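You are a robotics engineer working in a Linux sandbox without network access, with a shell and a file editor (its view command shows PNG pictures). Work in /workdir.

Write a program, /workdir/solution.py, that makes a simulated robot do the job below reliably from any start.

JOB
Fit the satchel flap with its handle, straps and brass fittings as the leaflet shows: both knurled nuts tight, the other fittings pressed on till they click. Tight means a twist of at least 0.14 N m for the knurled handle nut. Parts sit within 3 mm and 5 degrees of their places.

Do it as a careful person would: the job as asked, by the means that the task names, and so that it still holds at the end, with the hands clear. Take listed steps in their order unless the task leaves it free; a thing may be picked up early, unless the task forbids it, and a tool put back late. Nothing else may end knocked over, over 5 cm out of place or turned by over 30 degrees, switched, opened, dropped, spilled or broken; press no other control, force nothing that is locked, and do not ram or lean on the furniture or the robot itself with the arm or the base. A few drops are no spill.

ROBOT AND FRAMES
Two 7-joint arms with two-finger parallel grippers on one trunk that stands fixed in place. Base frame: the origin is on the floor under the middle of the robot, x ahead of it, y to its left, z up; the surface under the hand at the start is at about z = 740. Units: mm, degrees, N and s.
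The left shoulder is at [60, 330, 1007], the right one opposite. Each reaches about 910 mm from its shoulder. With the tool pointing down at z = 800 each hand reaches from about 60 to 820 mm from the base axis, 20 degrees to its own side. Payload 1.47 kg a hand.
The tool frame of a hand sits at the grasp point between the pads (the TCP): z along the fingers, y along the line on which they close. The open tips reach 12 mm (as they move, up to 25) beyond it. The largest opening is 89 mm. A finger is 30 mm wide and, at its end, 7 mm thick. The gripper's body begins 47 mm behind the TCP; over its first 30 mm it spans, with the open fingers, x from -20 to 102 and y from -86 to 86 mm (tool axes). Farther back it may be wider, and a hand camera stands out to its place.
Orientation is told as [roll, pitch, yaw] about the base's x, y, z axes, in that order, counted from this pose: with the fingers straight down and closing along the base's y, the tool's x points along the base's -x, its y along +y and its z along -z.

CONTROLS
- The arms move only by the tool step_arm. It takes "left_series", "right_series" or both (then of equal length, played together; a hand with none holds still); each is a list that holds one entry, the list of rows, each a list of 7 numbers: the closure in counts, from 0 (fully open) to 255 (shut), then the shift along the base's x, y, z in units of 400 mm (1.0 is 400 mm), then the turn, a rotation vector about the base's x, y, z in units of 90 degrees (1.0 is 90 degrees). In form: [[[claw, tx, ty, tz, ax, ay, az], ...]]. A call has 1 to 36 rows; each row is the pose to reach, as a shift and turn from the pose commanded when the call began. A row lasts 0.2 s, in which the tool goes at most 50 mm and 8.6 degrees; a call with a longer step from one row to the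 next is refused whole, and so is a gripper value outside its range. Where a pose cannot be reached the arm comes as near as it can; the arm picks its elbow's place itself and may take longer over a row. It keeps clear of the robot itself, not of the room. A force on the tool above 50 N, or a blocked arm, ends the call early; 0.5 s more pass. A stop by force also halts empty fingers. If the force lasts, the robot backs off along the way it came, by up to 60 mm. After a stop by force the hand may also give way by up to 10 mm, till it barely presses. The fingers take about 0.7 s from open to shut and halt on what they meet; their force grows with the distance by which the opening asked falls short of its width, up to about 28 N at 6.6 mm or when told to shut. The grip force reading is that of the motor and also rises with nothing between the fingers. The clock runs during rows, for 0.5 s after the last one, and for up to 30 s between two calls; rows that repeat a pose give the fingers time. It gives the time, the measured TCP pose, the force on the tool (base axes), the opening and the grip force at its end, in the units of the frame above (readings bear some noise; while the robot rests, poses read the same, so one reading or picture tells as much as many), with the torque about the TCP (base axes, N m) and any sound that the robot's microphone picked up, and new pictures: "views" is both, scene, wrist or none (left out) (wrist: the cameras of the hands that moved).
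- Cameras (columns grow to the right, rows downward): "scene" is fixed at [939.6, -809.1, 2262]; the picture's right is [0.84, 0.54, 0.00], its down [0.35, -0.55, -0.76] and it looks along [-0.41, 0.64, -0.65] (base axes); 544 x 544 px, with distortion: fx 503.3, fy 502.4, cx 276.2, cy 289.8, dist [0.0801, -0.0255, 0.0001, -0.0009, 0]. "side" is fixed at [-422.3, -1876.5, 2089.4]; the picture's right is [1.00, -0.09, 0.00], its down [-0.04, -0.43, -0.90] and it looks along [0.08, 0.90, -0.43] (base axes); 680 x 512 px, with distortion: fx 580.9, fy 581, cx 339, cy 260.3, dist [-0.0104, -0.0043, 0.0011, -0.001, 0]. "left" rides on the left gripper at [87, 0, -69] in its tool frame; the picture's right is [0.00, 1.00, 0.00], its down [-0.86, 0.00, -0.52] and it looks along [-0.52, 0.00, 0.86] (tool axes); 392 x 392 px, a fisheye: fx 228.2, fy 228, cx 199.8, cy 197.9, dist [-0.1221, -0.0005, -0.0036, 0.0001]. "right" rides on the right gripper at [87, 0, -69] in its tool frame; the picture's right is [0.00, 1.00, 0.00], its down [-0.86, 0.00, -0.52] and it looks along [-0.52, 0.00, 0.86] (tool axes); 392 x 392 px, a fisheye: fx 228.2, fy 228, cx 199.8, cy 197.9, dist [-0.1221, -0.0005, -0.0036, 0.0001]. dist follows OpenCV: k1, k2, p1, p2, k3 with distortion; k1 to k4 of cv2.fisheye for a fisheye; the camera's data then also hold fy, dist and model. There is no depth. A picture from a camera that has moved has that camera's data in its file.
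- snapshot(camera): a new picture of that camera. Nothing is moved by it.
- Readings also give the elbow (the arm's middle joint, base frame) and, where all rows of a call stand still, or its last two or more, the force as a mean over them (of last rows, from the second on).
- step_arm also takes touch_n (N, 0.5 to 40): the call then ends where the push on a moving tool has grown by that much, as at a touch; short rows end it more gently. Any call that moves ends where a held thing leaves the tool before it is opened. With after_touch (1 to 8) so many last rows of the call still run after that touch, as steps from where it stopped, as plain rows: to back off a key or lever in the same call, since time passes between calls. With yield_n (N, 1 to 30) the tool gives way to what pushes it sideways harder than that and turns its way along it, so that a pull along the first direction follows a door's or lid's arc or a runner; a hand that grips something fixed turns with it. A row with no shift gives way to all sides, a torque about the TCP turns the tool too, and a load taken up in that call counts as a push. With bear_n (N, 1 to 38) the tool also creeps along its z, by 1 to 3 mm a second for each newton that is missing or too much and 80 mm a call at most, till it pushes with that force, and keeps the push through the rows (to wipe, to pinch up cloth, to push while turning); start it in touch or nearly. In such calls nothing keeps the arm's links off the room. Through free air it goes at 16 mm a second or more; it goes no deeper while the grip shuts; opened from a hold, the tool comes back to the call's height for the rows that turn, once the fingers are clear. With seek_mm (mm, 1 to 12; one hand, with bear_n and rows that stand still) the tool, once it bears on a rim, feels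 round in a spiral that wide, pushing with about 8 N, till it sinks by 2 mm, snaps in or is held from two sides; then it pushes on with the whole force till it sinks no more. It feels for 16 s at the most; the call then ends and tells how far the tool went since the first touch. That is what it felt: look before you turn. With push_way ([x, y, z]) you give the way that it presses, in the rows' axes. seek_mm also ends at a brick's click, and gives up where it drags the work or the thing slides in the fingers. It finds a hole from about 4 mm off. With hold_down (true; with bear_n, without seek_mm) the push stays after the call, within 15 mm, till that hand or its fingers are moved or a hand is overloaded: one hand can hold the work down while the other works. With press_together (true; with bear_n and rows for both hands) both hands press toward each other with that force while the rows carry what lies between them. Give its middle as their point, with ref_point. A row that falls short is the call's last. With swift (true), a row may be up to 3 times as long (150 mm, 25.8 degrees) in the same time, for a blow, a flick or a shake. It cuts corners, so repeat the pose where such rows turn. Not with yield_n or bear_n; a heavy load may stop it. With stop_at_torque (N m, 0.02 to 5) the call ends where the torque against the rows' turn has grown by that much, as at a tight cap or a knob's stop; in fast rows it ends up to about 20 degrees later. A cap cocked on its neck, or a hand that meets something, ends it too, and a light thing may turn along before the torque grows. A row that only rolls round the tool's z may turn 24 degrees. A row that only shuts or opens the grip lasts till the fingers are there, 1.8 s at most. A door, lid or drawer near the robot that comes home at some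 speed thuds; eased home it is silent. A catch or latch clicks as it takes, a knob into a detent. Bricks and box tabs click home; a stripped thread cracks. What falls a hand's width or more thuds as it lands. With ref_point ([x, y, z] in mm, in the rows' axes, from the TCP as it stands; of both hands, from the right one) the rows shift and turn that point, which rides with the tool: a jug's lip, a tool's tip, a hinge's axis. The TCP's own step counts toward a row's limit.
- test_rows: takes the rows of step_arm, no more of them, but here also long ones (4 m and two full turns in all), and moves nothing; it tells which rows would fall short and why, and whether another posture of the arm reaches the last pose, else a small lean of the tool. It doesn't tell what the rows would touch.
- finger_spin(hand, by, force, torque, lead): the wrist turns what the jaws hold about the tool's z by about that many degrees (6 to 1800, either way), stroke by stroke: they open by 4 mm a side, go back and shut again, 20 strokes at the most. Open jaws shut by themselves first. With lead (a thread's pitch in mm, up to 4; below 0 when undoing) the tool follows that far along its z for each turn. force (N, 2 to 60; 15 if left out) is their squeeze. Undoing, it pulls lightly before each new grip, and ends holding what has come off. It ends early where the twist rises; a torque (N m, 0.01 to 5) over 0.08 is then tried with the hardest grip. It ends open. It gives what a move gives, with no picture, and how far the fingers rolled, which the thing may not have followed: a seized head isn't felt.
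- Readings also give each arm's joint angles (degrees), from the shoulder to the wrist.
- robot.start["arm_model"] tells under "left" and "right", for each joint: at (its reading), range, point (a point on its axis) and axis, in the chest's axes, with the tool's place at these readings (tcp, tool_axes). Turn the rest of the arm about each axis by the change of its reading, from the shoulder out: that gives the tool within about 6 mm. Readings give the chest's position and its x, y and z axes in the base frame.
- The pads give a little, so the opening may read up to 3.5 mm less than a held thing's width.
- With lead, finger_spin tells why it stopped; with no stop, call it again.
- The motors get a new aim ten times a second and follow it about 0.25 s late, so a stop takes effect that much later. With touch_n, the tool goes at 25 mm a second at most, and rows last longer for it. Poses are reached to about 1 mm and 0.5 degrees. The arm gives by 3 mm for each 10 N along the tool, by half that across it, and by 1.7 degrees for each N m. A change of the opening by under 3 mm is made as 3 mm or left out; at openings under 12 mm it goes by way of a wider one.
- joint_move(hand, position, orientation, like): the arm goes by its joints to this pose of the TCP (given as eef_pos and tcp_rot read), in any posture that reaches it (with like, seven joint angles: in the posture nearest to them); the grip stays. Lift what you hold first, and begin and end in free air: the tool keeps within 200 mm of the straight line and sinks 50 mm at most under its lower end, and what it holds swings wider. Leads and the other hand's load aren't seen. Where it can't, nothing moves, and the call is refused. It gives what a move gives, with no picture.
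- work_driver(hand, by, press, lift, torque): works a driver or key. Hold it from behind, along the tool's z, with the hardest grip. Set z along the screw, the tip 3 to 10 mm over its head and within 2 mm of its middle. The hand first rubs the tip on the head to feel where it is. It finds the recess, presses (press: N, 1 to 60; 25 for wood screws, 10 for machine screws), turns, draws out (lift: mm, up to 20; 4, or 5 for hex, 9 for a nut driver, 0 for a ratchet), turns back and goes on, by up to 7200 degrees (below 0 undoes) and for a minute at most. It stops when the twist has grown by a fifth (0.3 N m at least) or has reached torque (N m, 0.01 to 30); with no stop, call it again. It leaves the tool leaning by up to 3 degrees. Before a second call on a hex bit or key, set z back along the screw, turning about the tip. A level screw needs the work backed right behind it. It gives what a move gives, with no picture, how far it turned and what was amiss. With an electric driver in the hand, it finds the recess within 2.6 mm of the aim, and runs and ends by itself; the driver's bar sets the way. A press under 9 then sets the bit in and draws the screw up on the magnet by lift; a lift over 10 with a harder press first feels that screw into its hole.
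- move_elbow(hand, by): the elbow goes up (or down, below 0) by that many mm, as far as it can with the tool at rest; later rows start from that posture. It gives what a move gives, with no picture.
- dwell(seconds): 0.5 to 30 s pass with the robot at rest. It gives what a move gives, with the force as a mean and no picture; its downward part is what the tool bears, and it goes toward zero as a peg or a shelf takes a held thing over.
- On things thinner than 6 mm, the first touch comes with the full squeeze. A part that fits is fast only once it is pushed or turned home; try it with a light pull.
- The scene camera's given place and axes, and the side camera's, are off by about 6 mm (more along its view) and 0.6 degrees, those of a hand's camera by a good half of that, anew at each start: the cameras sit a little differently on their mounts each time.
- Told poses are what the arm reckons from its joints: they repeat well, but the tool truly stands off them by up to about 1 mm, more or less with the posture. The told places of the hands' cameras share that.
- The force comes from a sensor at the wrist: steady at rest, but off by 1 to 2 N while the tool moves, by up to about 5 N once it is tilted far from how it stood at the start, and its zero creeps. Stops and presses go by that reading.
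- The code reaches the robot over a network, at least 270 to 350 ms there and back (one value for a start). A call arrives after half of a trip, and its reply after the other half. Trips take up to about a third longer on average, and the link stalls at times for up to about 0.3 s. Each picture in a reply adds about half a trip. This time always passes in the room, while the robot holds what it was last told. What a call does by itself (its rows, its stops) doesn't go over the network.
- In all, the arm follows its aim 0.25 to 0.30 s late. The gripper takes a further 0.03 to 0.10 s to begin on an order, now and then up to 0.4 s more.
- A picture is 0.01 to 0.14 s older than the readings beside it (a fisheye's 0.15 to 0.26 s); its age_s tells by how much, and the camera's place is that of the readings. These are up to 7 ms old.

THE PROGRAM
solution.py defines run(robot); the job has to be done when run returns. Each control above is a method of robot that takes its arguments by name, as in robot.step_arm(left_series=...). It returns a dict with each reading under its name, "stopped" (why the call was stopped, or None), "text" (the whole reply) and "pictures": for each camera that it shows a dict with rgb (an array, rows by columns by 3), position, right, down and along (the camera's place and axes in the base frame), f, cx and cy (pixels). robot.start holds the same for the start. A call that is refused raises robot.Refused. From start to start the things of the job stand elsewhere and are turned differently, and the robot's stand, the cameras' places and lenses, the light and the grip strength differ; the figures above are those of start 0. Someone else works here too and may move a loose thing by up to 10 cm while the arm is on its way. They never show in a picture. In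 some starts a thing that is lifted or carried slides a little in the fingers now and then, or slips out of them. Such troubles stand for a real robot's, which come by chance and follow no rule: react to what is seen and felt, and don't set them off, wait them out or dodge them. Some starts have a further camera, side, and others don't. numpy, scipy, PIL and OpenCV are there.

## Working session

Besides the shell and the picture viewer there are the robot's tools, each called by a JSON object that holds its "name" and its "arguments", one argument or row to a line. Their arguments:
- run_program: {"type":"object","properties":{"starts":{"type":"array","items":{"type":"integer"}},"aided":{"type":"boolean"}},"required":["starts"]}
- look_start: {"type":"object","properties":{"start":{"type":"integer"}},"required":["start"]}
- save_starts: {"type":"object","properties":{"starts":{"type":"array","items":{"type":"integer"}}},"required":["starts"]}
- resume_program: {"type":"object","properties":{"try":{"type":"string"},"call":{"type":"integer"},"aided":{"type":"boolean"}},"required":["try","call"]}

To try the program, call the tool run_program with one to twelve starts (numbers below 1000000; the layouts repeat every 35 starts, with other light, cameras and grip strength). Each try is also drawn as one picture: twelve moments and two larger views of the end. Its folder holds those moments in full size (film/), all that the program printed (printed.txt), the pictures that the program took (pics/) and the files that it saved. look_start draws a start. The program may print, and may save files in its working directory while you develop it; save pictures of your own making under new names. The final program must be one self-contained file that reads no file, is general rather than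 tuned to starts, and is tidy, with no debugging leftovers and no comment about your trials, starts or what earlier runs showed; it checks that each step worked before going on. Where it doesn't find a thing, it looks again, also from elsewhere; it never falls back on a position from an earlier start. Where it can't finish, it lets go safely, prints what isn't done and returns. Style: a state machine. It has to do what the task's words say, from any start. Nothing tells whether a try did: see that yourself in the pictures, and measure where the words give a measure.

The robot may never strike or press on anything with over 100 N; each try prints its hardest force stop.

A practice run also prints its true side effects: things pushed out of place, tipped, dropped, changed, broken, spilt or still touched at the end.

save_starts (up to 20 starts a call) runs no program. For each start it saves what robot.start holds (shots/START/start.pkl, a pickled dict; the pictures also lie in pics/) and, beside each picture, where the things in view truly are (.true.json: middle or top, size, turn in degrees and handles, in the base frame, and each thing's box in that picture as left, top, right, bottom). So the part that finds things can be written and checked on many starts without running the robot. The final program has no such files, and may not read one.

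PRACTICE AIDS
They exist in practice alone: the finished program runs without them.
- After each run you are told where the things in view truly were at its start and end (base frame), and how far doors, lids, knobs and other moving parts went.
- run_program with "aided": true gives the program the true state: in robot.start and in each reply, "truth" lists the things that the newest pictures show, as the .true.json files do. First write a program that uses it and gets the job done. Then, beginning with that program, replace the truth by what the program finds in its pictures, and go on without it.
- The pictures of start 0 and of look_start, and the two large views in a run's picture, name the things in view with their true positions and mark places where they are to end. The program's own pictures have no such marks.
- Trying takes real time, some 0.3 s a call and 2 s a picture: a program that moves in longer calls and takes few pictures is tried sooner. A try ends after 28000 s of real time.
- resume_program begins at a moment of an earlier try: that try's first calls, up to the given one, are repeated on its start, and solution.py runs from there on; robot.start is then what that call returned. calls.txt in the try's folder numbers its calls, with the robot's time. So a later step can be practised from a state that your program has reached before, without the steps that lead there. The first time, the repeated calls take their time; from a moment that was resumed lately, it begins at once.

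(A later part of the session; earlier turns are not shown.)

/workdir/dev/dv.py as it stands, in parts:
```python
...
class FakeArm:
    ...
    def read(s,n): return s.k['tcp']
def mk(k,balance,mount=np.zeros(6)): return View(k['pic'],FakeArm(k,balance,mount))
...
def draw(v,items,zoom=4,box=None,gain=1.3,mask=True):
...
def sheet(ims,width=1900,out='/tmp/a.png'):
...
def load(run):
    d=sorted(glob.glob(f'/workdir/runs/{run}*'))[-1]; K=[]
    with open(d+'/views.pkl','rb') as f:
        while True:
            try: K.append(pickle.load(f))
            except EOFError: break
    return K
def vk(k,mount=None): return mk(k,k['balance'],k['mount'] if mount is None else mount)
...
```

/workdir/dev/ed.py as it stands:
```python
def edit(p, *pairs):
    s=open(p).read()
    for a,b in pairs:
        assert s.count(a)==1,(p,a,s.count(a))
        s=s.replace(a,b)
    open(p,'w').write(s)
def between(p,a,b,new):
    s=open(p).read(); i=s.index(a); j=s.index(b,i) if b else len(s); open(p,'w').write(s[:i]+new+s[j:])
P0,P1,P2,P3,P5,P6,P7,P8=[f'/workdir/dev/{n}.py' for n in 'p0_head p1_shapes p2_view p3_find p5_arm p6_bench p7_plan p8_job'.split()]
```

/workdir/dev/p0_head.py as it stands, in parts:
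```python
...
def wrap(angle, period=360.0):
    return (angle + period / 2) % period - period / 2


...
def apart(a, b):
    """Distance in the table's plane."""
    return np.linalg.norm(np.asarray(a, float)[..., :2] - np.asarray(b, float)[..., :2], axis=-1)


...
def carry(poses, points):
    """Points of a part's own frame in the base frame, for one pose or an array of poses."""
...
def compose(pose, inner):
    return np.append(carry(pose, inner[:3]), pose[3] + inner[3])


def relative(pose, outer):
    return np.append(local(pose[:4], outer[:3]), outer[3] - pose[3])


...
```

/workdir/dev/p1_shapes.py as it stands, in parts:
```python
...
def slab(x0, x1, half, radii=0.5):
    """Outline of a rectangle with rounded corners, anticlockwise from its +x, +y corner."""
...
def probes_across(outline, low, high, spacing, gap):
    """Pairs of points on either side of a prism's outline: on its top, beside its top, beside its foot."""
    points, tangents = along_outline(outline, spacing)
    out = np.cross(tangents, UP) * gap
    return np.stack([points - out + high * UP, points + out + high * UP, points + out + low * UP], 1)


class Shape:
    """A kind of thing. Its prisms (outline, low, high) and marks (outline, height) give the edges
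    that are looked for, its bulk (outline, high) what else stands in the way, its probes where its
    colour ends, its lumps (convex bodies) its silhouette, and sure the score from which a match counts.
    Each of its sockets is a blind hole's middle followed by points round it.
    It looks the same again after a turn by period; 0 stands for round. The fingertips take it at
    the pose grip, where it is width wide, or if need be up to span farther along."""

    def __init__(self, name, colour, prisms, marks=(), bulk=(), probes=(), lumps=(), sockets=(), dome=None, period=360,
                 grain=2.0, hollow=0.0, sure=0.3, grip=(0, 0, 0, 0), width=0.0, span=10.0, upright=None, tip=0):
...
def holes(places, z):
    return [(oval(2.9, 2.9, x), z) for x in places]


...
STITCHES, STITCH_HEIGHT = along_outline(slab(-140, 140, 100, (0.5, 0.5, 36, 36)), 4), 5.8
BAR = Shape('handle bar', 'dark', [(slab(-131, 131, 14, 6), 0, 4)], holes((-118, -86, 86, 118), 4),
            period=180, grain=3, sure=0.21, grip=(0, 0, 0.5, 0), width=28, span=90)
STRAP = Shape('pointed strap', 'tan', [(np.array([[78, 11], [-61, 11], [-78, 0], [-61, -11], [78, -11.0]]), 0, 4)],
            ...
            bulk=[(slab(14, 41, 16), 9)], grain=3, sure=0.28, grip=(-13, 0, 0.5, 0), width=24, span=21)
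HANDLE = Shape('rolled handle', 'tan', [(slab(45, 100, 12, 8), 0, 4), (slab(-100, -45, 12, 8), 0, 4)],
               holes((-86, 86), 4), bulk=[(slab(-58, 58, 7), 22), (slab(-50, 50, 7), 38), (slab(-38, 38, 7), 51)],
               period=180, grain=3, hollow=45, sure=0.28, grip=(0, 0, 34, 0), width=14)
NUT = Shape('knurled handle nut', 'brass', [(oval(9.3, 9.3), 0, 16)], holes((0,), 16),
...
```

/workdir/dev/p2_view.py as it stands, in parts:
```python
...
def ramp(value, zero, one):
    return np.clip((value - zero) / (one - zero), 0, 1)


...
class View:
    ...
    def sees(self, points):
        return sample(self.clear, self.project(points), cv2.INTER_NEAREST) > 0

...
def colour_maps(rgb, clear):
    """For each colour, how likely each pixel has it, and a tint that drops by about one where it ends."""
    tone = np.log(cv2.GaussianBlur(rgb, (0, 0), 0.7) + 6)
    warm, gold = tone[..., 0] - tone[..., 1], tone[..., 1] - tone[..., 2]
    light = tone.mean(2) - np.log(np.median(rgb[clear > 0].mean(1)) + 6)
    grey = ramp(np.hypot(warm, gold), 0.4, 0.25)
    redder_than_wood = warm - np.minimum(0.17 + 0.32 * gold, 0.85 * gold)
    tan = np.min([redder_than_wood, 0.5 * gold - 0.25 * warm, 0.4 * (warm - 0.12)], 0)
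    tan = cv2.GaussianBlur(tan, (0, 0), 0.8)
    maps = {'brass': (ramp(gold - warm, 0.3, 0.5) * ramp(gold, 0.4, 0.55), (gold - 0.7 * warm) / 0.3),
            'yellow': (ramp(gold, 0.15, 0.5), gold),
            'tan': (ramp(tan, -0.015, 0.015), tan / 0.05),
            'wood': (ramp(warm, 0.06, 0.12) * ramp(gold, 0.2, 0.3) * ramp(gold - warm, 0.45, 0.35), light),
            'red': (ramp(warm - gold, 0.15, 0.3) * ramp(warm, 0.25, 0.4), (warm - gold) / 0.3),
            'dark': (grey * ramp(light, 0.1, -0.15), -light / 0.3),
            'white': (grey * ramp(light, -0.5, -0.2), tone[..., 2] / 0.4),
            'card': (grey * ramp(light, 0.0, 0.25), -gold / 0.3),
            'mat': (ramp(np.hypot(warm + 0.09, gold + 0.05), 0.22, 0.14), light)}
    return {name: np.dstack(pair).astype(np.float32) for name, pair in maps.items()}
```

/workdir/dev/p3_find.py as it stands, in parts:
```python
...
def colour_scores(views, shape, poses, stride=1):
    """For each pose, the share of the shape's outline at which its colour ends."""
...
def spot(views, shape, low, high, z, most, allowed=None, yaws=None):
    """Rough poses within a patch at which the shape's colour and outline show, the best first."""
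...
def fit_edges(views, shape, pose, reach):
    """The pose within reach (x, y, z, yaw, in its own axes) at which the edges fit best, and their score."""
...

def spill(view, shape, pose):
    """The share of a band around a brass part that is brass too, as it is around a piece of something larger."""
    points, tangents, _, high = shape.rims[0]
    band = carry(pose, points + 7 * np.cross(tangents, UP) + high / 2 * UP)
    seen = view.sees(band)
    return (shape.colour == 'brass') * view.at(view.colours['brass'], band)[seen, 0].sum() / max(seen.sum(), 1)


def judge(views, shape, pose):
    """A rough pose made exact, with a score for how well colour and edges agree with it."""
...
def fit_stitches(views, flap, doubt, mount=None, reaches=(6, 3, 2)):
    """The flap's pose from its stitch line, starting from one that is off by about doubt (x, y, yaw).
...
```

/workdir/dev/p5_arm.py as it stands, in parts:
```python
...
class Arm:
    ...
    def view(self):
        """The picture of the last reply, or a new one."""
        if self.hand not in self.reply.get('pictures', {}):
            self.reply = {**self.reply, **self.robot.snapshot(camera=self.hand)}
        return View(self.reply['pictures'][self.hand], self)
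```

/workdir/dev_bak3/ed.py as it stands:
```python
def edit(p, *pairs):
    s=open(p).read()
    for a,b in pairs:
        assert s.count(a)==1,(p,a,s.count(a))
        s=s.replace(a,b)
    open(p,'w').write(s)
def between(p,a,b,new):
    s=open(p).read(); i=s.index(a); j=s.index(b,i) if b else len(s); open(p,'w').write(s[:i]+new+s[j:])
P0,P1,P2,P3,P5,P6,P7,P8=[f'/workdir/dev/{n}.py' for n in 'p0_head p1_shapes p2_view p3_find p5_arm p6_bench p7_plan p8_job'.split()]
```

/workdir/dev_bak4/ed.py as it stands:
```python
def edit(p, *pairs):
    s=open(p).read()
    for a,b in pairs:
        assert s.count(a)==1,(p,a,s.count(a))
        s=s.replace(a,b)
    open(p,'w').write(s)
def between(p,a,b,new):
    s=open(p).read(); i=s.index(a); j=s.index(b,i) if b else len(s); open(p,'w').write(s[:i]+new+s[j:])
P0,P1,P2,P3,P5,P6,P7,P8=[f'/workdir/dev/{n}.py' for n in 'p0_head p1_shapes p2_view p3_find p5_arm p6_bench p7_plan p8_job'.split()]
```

```bash
cd /workdir && cat > /tmp/b3.py <<'E'
exec(open('/workdir/dev/dv.py').read())
data=pickle.load(open('/tmp/bars.pkl','rb'))
def variant(n,v):
    tone=np.log(cv2.GaussianBlur(v.rgb,(0,0),0.7)+6); warm,gold=tone[...,0]-tone[...,1],tone[...,1]-tone[...,2]
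    light=tone.mean(2)-np.log(np.median(v.rgb[v.clear>0].mean(1))+6); grey=ramp(np.hypot(warm,gold),.4,.25)
    off=np.abs(cv2.GaussianBlur(warm,(0,0),1.0)-0.08)
    if n==0: return
    if n==1: m=(grey*ramp(light,.3,0)*ramp(off,.2,.1),-light/.5-off/.15)
    if n==2: m=(grey*ramp(light,.3,0),-light/.4-off/.15)
    if n==3: m=(grey*ramp(light,.3,0)*ramp(off,.16,.1),-light/.4-off/.1)
    v.colours['dark']=np.dstack(m).astype(np.float32)
sel=[d for d in data if d[0].startswith('036') or d[0]=='033_start5']
seen=set(); S=[]
for d in sel:
    key=(d[0],tuple((d[2]['tcp']/10).round()),tuple((d[4][:2]/5).round()))
    if key not in seen: seen.add(key); S.append(d)
S=[d for k,d in enumerate(S) if d[2]['state']!='survey' and d[2]['state']!='calibrate' or k%3==0]
print(len(S))
for n in map(int,sys.argv[1:]):
    R=[]
    for run,i,k,mount,pose,tilt in S:
        v=mk(k,k['balance'],mount); variant(n,v); true=0; false=0
        for z in (740,747,754):
            for p in spot([v],BAR,pose-140,pose+140,z,4):
                s,p=judge([v],BAR,p); r=relative(pose,p)
                if abs(r[0])<25 and abs(r[1])<12 and abs(wrap(r[3],180))<7: true=max(true,s)
                elif abs(r[1])>25 or abs(r[0])>60: false=max(false,s)
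        R.append((true,false,k['state'] in('survey','calibrate')))
    R=np.array(R); pickle.dump((R,[(d[0],d[1],d[5]) for d in S]),open(f'/tmp/b3_{n}.pkl','wb'))
    for sv in (0,1):
        r=R[R[:,2]==sv]; print(n,sv,len(r),'true pct',np.percentile(r[:,0],[0,5,10,25,50,75]),'false',np.percentile(r[:,1],[50,75,90,100]),'beaten',(r[:,1]>r[:,0]).sum(),flush=True)
E
export OMP_NUM_THREADS=1; (timeout 560 python3 /tmp/b3.py 0 2 > /tmp/o1.txt &  timeout 560 python3 /tmp/b3.py 1 3 > /tmp/o2.txt; wait); cat /tmp/o1.txt /tmp/o2.txt
```

```text
108
0 0 79 true pct [0.   0.   0.   0.16 0.25 0.3 ] false [0.17 0.21 0.25 0.34] beaten 23
0 1 29 true pct [0.   0.07 0.18 0.27 0.3  0.36] false [0.19 0.21 0.27 0.39] beaten 2
2 0 79 true pct [0.   0.16 0.24 0.3  0.38 0.43] false [0.21 0.24 0.27 0.33] beaten 8
2 1 29 true pct [0.   0.11 0.29 0.32 0.37 0.42] false [0.22 0.26 0.3  0.32] beaten 2
108
1 0 79 true pct [0.   0.16 0.21 0.3  0.38 0.43] false [0.2  0.22 0.26 0.33] beaten 8
1 1 29 true pct [0.   0.   0.21 0.3  0.36 0.39] false [0.2  0.24 0.29 0.33] beaten 3
3 0 79 true pct [0.   0.   0.25 0.32 0.39 0.43] false [0.21 0.23 0.27 0.33] beaten 6
3 1 29 true pct [0.   0.   0.19 0.31 0.36 0.4 ] false [0.21 0.26 0.29 0.36] beaten 3
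```

```bash
cd /workdir && cat > /tmp/b4.py <<'E'
src=open('/tmp/b3.py').read(); exec(src[:src.index('for n in map')])
R,N=pickle.load(open('/tmp/b3_3.pkl','rb')); ims=[]
for r,(run,i,k,mount,pose,tilt) in zip(R,S):
    if r[0]<.25 or r[1]>r[0]:
        v=mk(k,k['balance'],mount); variant(3,v); print(run,i,k['state'],tilt,r[:2],judge([v],BAR,pose)[0].round(2),colour_scores([v],BAR,pose[None]),pose[2])
        d=v.colours['dark']; ims.append(np.hstack([draw(v,[(BAR,pose)],1,None,1.6,False)[:330],np.uint8(np.clip(np.dstack([d[...,1]*50+150]*2+[d[...,0]*255]),0,255))[:330]]))
sheet(ims[:10],1600)
E
python3 /tmp/b4.py
```

```text
108
033_start5 11 calibrate 0 [0.   0.35] 0.39 [0.63] 754.0
036_start10 12 calibrate 0 [0.   0.36] 0.39 [0.7] 754.0
036_start12 17 search 19 [0.   0.29] 0.19 [0.52] 749.5
036_start12 18 approach 19 [0.   0.25] 0.38 [0.76] 749.5
036_start12 54 survey 0 [0.23 0.21] 0.24 [0.35] 745.0
036_start15 15 search 11 [0.   0.19] 0.31 [0.74] 753.0
036_start15 24 approach 5 [0.22 0.17] 0.34 [0.64] 751.0
036_start15 34 survey 5 [0.  0.3] 0.35 [0.84] 751.0
036_start15 44 approach 5 [0.   0.27] 0.35 [0.83] 751.0
036_start8 17 approach 39 [0.25 0.2 ] 0.27 [0.87] 748.5
036_start8 20 approach 41 [0.19 0.21] 0.23 [0.77] 749.0
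036_start8 22 approach 0 [0.   0.17] 0.4 [1.] 740.0
```

View /tmp/a.png

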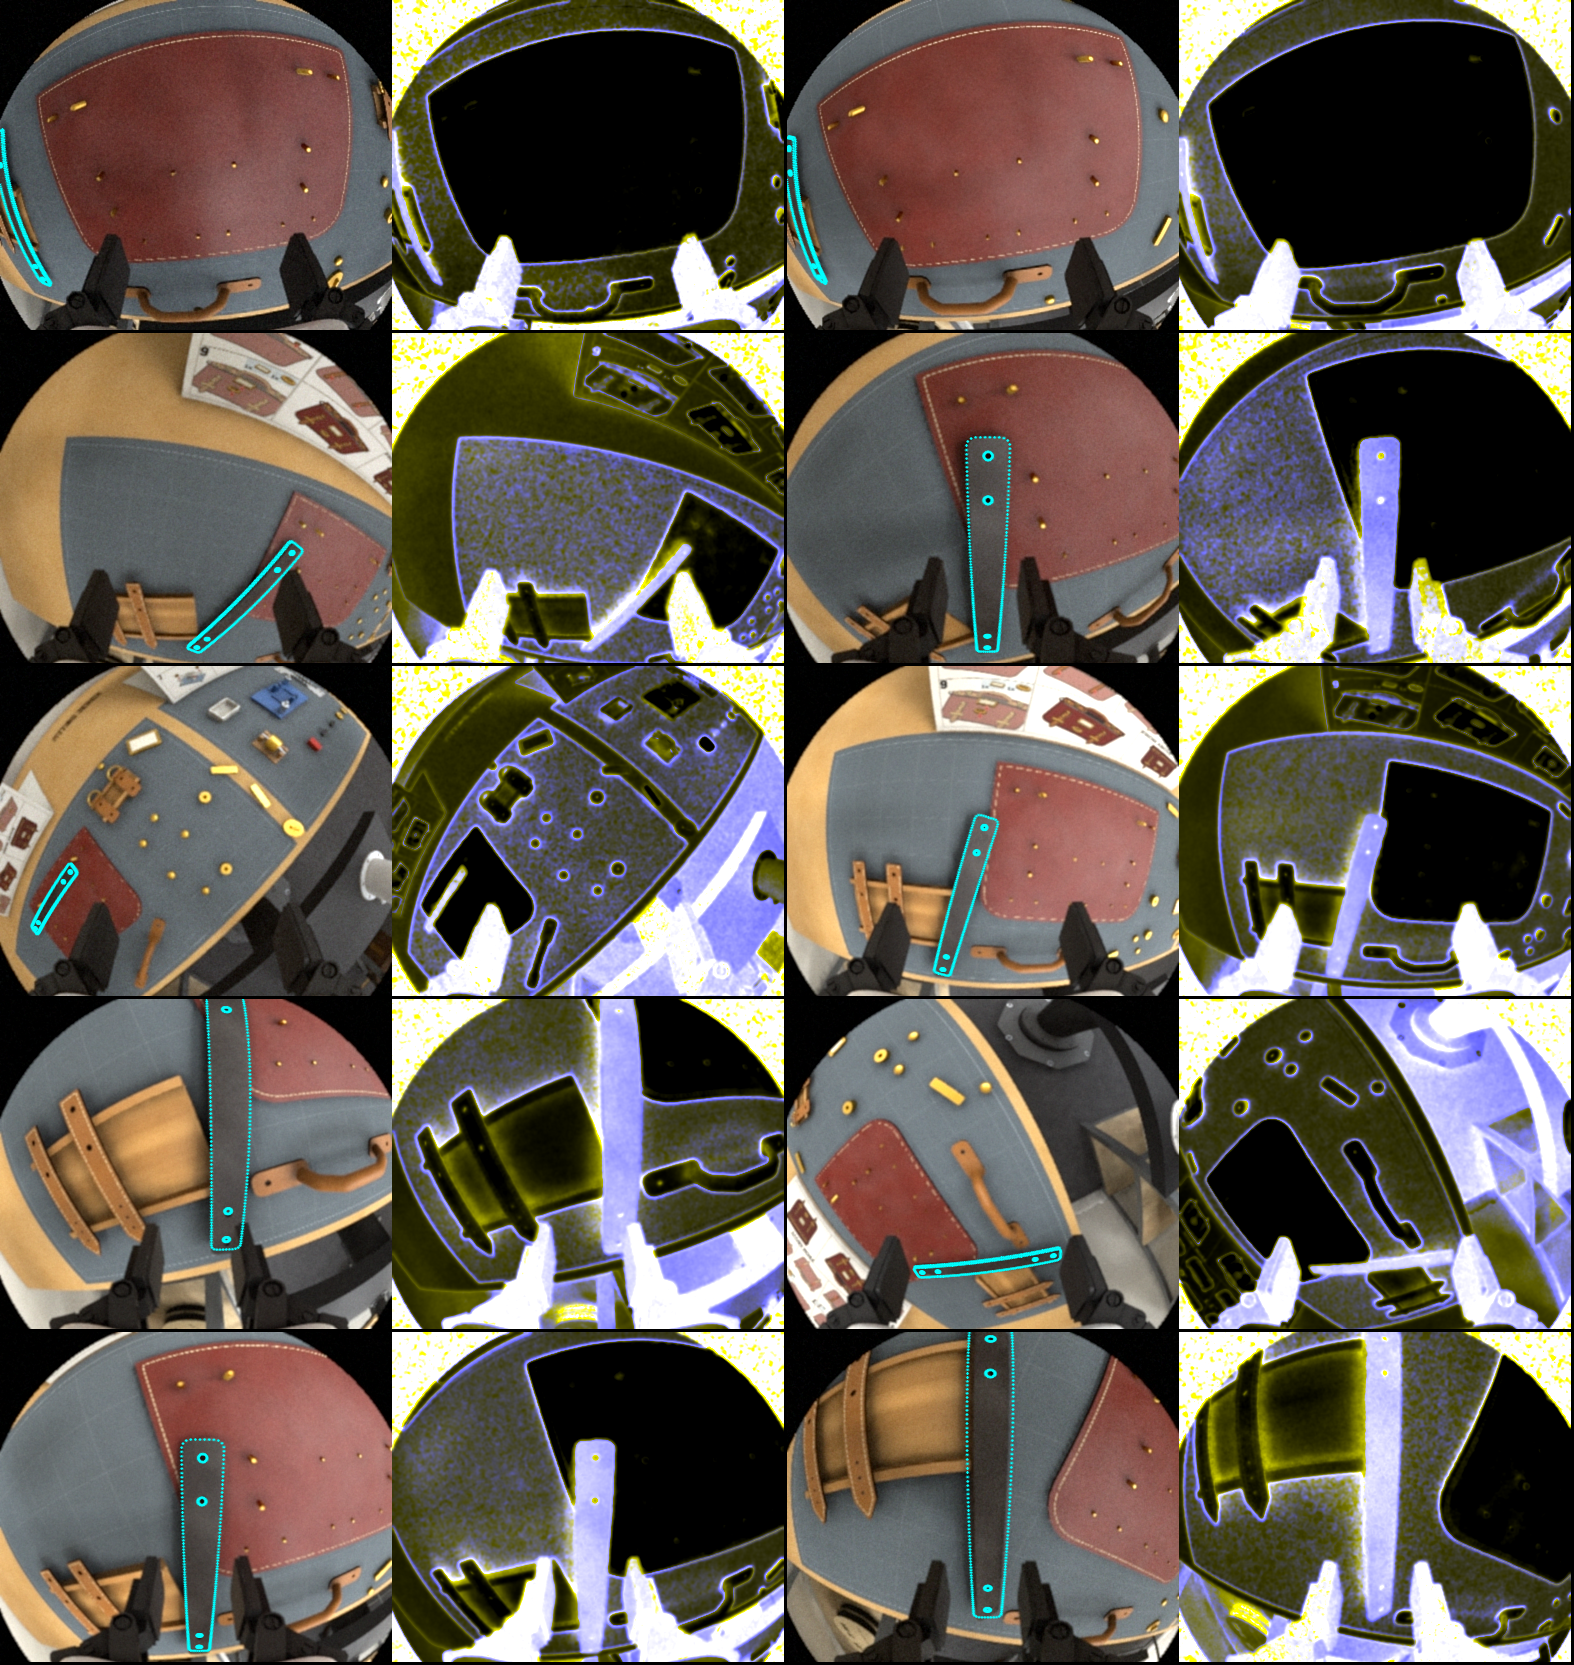

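```bash
cd /workdir && cat > /tmp/b5.py <<'E'
src=open('/tmp/b3.py').read(); exec(src[:src.index('for n in map')])
R,N=pickle.load(open('/tmp/b3_3.pkl','rb')); ims=[]
for r,(run,i,k,mount,pose,tilt) in zip(R,S):
    if (r[0]<.25 or r[1]>r[0]) and k['state']!='calibrate':
        v=mk(k,k['balance'],mount); variant(3,v); print(run,i,k['state'],tilt,r[:2],judge([v],BAR,pose)[0].round(2),colour_scores([v],BAR,pose[None]),pose[2])
        for z in (747,):
            for p in spot([v],BAR,pose-140,pose+140,z,3): print('    ',z,relative(pose,p)[:2].round(),round(wrap(p[3]-pose[3],180)),colour_scores([v],BAR,p[None]),v.sees(carry(p,BAR.probes[:,0])).mean().round(2))
E
python3 /tmp/b5.py
```

```text
108
036_start12 17 search 19 [0.   0.29] 0.19 [0.52] 749.5
     747 [-89.   1.] 3 [0.84] 0.68
     747 [71.  3.] -1 [0.47] 0.98
     747 [30. 28.] 14 [0.51] 1.0
036_start12 18 approach 19 [0.   0.25] 0.38 [0.76] 749.5
     747 [-85.   2.] 1 [0.83] 0.7
     747 [70.  3.] -1 [0.63] 1.0
     747 [11. 22.] 12 [0.49] 1.0
036_start12 54 survey 0 [0.23 0.21] 0.24 [0.35] 745.0
     747 [-39.  63.] 6 [0.57] 1.0
     747 [-2.  2.] 1 [0.55] 1.0
     747 [-92. -61.] -90 [0.39] 0.57
036_start15 15 search 11 [0.   0.19] 0.31 [0.74] 753.0
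     747 [-107.    2.] 0 [0.77] 0.74
     747 [31.  3.] 2 [0.62] 1.0
     747 [ 20. 143.] -80 [0.35] 1.0
036_start15 24 approach 5 [0.22 0.17] 0.34 [0.64] 751.0
     747 [39.  2.] 1 [0.73] 0.7
     747 [-149.    6.] -3 [0.58] 0.94
     747 [53. 25.] 15 [0.43] 0.66
036_start15 34 survey 5 [0.  0.3] 0.35 [0.84] 751.0
     747 [-34.   4.] -1 [0.92] 0.85
     747 [116.   3.] 1 [0.75] 0.6
     747 [-118.   24.] -15 [0.46] 0.57
036_start15 44 approach 5 [0.   0.27] 0.35 [0.83] 751.0
     747 [-97.   1.] 1 [0.89] 0.66
     747 [76.  2.] -1 [0.56] 1.0
     747 [-134.  -17.] 11 [0.44] 0.53
036_start8 17 approach 39 [0.25 0.2 ] 0.27 [0.87] 748.5
     747 [33. -0.] -1 [0.93] 0.83
     747 [-135.    1.] 1 [0.58] 0.81
     747 [120.  18.] 9 [0.31] 0.53
036_start8 20 approach 41 [0.19 0.21] 0.23 [0.77] 749.0
     747 [-57.   1.] -1 [0.87] 0.77
     747 [137.  -2.] 0 [0.49] 0.89
     747 [-119.  -18.] 10 [0.41] 0.53
036_start8 22 approach 0 [0.   0.17] 0.4 [1.] 740.0
     747 [36.  1.] 0 [0.95] 0.7
     747 [-125.    2.] -2 [0.52] 1.0
     747 [ 73. -15.] -8 [0.41] 0.57
```

```bash
cd /workdir && cp -r dev dev_bak5 && cat > /tmp/e1.py <<'E'
exec(open('/workdir/dev/ed.py').read())
edit(P1,('''class Shape:
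    """A kind''','''def strip_probes(outline):
    """Probes all round a long strip, the denser at its ends."""
    probes = probes_across(outline, 0, 4, 3, 4)
    return [probes[::4], probes[np.abs(probes[:, 1, 0] - probes[:, 0, 0]) > 6]]


class Shape:
    """A kind'''),
('''BAR = Shape('handle bar', 'dark', [(slab(-131, 131, 14, 6), 0, 4)], holes((-118, -86, 86, 118), 4),
            period=180, grain=3, sure=0.21,''','''BAR = Shape('handle bar', 'dark', [(slab(-131, 131, 14, 6), 0, 4)], holes((-118, -86, 86, 118), 4),
            probes=strip_probes(slab(-131, 131, 14, 6)), period=180, grain=3, sure=0.24,'''))
edit(P2,("""            'dark': (grey * ramp(light, 0.1, -0.15), -light / 0.3),""","""            'dark': (grey * ramp(light, 0.3, 0) * ramp(tinged, 0.16, 0.1), -light / 0.4 - tinged / 0.1),"""),
("""    redder_than_wood =""","""    tinged = np.abs(cv2.GaussianBlur(warm, (0, 0), 1) - 0.08)
    redder_than_wood ="""))
E
python3 /tmp/e1.py; export OMP_NUM_THREADS=1; timeout 560 python3 /tmp/b3.py 0; sed -i 's/b3_3/b3_0/' /tmp/b5.py; python3 /tmp/b5.py
```

```text
108
0 0 79 true pct [0.24 0.29 0.31 0.36 0.39 0.43] false [0.19 0.21 0.24 0.37] beaten 0
0 1 29 true pct [0.   0.25 0.26 0.33 0.35 0.41] false [0.18 0.23 0.27 0.33] beaten 1
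108
036_start8 17 approach 39 [0.25 0.15] 0.27 [0.85] 748.5
     747 [0. 0.] -1 [0.91] 0.84
     747 [-135.    1.] 1 [0.51] 0.73
     747 [ -0. 115.] -87 [0.46] 0.8
036_start8 20 approach 41 [0.24 0.18] 0.24 [0.78] 749.0
     747 [3. 0.] -1 [0.96] 1.0
     747 [-109.  -25.] 18 [0.43] 0.56
     747 [125.  47.] 78 [0.44] 1.0
```

```bash
cd /workdir && cat > /tmp/e1.py <<'E'
exec(open('/workdir/dev/ed.py').read())
edit(P1,("period=180, grain=3, sure=0.24,","period=180, grain=3, sure=0.22,"),
('''class Shape:
    """A kind''','''def arch_probes():
    """Probes on the handle's feet, and on either side of its arch."""
    x = np.linspace(-44, 44, 9)
    middle = np.column_stack([x, 0 * x, np.interp(np.abs(x), (22, 45), (44, 28))])
    return ([probes_across(foot, 0, 4, 12, 4) for foot in HANDLE_FEET]
            + [middle[:, None] + np.outer((3, 11.5, 11.5), (0, side, 0)) for side in (-1, 1)])


class Shape:
    """A kind'''),
('''HANDLE = Shape('rolled handle', 'tan', [(slab(45, 100, 12, 8), 0, 4), (slab(-100, -45, 12, 8), 0, 4)],
               holes((-86, 86), 4), bulk=[(slab(-58, 58, 7), 22), (slab(-50, 50, 7), 38), (slab(-38, 38, 7), 51)],
''','''HANDLE_FEET = (slab(45, 100, 12, 8), slab(-100, -45, 12, 8))
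HANDLE = Shape('rolled handle', 'tan', [(foot, 0, 4) for foot in HANDLE_FEET], holes((-86, 86), 4), probes=arch_probes(),
               bulk=[(slab(-58, 58, 7), 22), (slab(-50, 50, 7), 38), (slab(-38, 38, 7), 51)],
'''))
edit(P3,('''def spill(view''','''def coverage(view, shape, pose):
    """The share of the part's top that has its colour."""
    points = carry(pose, shape.probes[:, 0])
    seen = view.sees(points)
    return view.at(view.colours[shape.colour], points)[seen, 0].sum() / max(seen.sum(), 1)


def spill(view'''))
E
python3 /tmp/e1.py; cat > /tmp/v1.py <<'E'
exec(open('/workdir/dev/dv.py').read())
import os,collections
out=collections.defaultdict(list)
for d in sorted(glob.glob('/workdir/runs/03[356]_*')):
    run=os.path.basename(d); K=[]
    with open(d+'/views.pkl','rb') as f:
        while True:
            try: K.append(pickle.load(f))
            except EOFError: break
    for i,k in enumerate(K):
        if k['state']!='verify': continue
        pl=PLACES[k['place']]; v=vk(k); flap=fit_stitches([v],k['flap'],(2,2,.5))[0]; g=compose(flap,np.array(pl.pose,float))
        seen,score=fit_edges([v],pl.shape,g,(5,5,0,5)); c=coverage(v,pl.shape,seen)
        T=[t for t in k['truth'] or [] if t['name']==pl.shape.name]; t=T and min(T,key=lambda t:apart(t['centre'],g))
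        ok=bool(t) and apart(t['centre'],g)<3.5 and abs(t['foot_top_z'][0]-g[2])<2 and t['tilt']<5
        if ok: out[pl.shape.name].append((score,c))
        else: print('   off',run,i,pl.shape.name,round(score,2),round(c,2),np.abs(relative(g,seen)).max().round(1),t and (apart(t['centre'],g).round(),round(t['foot_top_z'][0]-g[2]),t['tilt']))
for n,a in out.items(): a=np.array(a); print(n,len(a),'edge',np.percentile(a[:,0],[0,10,50]),'cover',np.percentile(a[:,1],[0,10,50]))
E
timeout 560 python3 /tmp/v1.py
```

```text
   off 033_start11 26 rolled handle 0.45 1.0 0.6 (np.float64(0.0), -2, 0)
   off 033_start11 58 rivet cap 0.48 1.0 0.6 (np.float64(72.0), 4, 0)
   off 033_start11 75 name card frame 0.57 1.0 0.3 []
   off 033_start11 80 oval turn lock 0.69 1.0 0.6 []
   off 033_start18 28 rolled handle 0.47 0.99 0.9 (np.float64(1.0), -2, 0)
   off 033_start18 43 rivet cap 0.52 1.0 0.6 (np.float64(210.0), -13, 0)
   off 033_start18 73 name card frame 0.64 1.0 0.3 []
   off 033_start18 77 oval turn lock 0.63 1.0 0.5 []
   off 033_start2 25 rolled handle 0.46 0.98 2.4 (np.float64(1.0), -2, 0)
   off 033_start2 45 rivet cap 0.54 1.0 2.1 (np.float64(4.0), -1, 40)
   off 033_start2 46 rivet cap 0.51 1.0 1.8 (np.float64(5.0), -1, 34)
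   off 033_start2 47 rivet cap 0.53 1.0 0.2 (np.float64(3.0), 0, 21)
   off 033_start2 55 rivet cap 0.52 1.0 6.9 (np.float64(9.0), 0, 0)
   off 033_start2 60 rivet cap 0.42 0.08 4.7 (np.float64(22.0), -7, 86)
   off 033_start2 81 rivet cap 0.48 1.0 6.2 (np.float64(10.0), -3, 86)
   off 033_start2 86 rivet cap 0.47 0.84 6.6 (np.float64(10.0), -3, 86)
   off 033_start5 46 handle bar 0.45 0.91 1.0 (np.float64(1.0), 0, 180)
   off 033_start5 55 rolled handle 0.48 0.97 1.4 (np.float64(1.0), -2, 0)
   off 033_start5 101 rivet cap 0.45 0.87 3.9 (np.float64(36.0), 0, 0)
   off 033_start5 108 rivet cap 0.46 0.85 6.8 (np.float64(37.0), 0, 0)
   off 033_start5 113 rivet cap 0.43 0.71 5.2 (np.float64(37.0), 0, 0)
   off 033_start7 28 rolled handle 0.47 0.99 0.2 (np.float64(0.0), -2, 0)
   off 033_start7 61 rivet cap 0.52 1.0 1.2 (np.float64(73.0), 4, 0)
   off 035_start2 27 rolled handle 0.51 1.0 0.6 (np.float64(0.0), -2, 0)
   off 035_start2 74 rivet cap 0.5 1.0 0.4 (np.float64(73.0), 4, 0)
   off 035_start2 96 name card frame 0.67 1.0 0.5 []
   off 035_start2 99 oval turn lock 0.64 1.0 0.7 []
   off 035_start3 24 rolled handle 0.52 0.99 0.1 (np.float64(2.0), -2, 0)
   off 035_start4 24 rolled handle 0.51 0.99 0.8 (np.float64(1.0), -2, 0)
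   off 035_start4 59 rivet cap 0.57 1.0 0.6 (np.float64(36.0), 0, 0)
   off 035_start4 77 name card frame 0.67 1.0 0.2 []
   off 035_start4 80 oval turn lock 0.66 1.0 0.6 []
   off 035_start5 24 rolled handle 0.48 0.98 1.0 (np.float64(1.0), -2, 0)
   off 035_start5 54 rivet cap 0.51 1.0 0.8 (np.float64(37.0), 0, 0)
   off 035_start7 34 rolled handle 0.47 0.99 0.3 (np.float64(0.0), -2, 0)
   off 035_start7 62 rivet cap 0.51 1.0 0.6 (np.float64(74.0), 4, 0)
   off 035_start7 83 name card frame 0.6 1.0 0.1 []
   off 035_start7 86 oval turn lock 0.58 1.0 1.0 []
   off 035_start9 32 rolled handle 0.45 0.97 0.9 (np.float64(1.0), -2, 0)
   off 035_start9 71 name card frame 0.6 1.0 0.2 []
   off 035_start9 76 oval turn lock 0.58 1.0 1.3 []
   off 036_start13 33 rolled handle 0.54 0.99 0.3 (np.float64(1.0), -2, 0)
   off 036_start13 77 rivet cap 0.58 1.0 0.7 (np.float64(36.0), 0, 0)
   off 036_start13 86 strap keeper 0.24 0.0 5.3 (np.float64(28.0), 0, 7)
   off 036_start13 102 name card frame 0.69 1.0 0.4 []
   off 036_start13 105 oval turn lock 0.22 0.0 5.3 []
   off 036_start13 110 oval turn lock 0.67 1.0 0.7 []
   off 036_start15 58 rolled handle 0.36 0.67 1.3 (np.float64(17.0), -9, 92)
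   off 036_start15 93 rivet cap 0.38 0.04 6.8 (np.float64(33.0), -4, 0)
   off 036_start15 119 rivet cap 0.53 1.0 0.9 (np.float64(38.0), 0, 0)
   off 036_start15 121 strap keeper 0.22 0.0 9.1 (np.float64(22.0), 0, 6)
   off 036_start15 133 strap keeper 0.15 0.0 9.1 (np.float64(25.0), 0, 0)
   off 036_start15 148 name card frame 0.58 1.0 0.3 []
   off 036_start15 153 oval turn lock 0.56 1.0 0.8 []
   off 036_start16 15 handle bar 0.23 0.42 1.3 (np.float64(17.0), 0, 0)
   off 036_start6 34 rolled handle 0.52 0.99 0.8 (np.float64(2.0), -2, 0)
   off 036_start6 91 rivet cap 0.57 1.0 0.8 (np.float64(38.0), 0, 0)
   off 036_start8 39 rolled handle 0.45 0.97 0.3 (np.float64(1.0), -2, 0)
   off 036_start8 47 knurled handle nut 0.66 0.9 3.3 (np.float64(4.0), 0, 0)
   off 036_start8 106 rivet cap 0.53 1.0 1.2 (np.float64(37.0), 0, 0)
   off 036_start8 122 name card frame 0.58 1.0 0.3 []
   off 036_start8 127 oval turn lock 0.56 1.0 0.8 []
handle bar 18 edge [0.39 0.4  0.44] cover [0.86 0.9  0.93]
ring tab 35 edge [0.49 0.51 0.55] cover [0.85 0.88 0.9 ]
knurled handle nut 29 edge [0.57 0.66 0.7 ] cover [0.   0.88 1.  ]
pointed strap 30 edge [0.49 0.52 0.54] cover [0.55 0.74 0.82]
rivet cap 67 edge [0.45 0.5  0.53] cover [0.98 1.   1.  ]
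strap keeper 20 edge [0.51 0.54 0.62] cover [0.78 0.98 1.  ]
```

```bash
cd /workdir && for d in runs/03[356]_*; do awk -v d=$d '/^  grip/{o=$2; if(o>2 && o<10){print d, NR": "$0; c=14}} c>0{c--; if($0 ~ /down|view|TROUBLE|move/) print "      "substr($0,1,150)}' $d/log.txt; done | head -70
```

```text
runs/036_start16 157:   grip 8.8 [ 0.3 -0.2  1.  -0.3  0.   0.1]
        down [719.6  97.9 778.8 -31.7  -0.   50. ] [-0.1  0.6  0.6] 8.8
        view 63 true [7.4 6.4] z 740.0 754.0 yaw -9.0 -31.6 tilt 0
        view 64 true [-0.3  0.9] z 740.0 754.0 yaw -9.0 -9.6 tilt 0
        view 65 true [-7.7  2.3] z 740.0 754.0 yaw -9.0 -9.5 tilt 0
        view 66 true [ 0.6 -0.3] z 740.0 740.0 yaw -9.0 -9.0 tilt 0
runs/036_start8 40:   grip 4.0 [-0.2  0.1  0.4 -0.1 -0.3 -0. ]
        down [537.1 427.4 763.9  18.7   0.  -50.2] [-0.1  0.   0.5] 4.0
        view 18 true [-30.8 -12.7] z 740.0 754.0 yaw 19.0 18.8 tilt 41
        view 19 true [-14.8  -6.3] z 740.0 740.0 yaw 19.0 18.5 tilt 41
runs/036_start8 58:   grip 6.4 [ 2.4  0.8  4.7 -0.3  0.4 -0.3]
        down [645.1 465.  773.3  18.6  -0.3 -50.1] [-0.6  0.5 -0.1] 4.0
        view 21 true [-13.8 -15.2] z 740.0 754.0 yaw 18.0 18.5 tilt 0
        view 22 true [-2.6 -0.1] z 740.0 754.0 yaw 18.0 18.0 tilt 0
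        move 4 left 0.0 0.0 -64.0 0.0 ferry0 tip0 [491. 467. 740. 100.] [579.6 419.5 754.   18. ] J [  8.  11. -16.]
```

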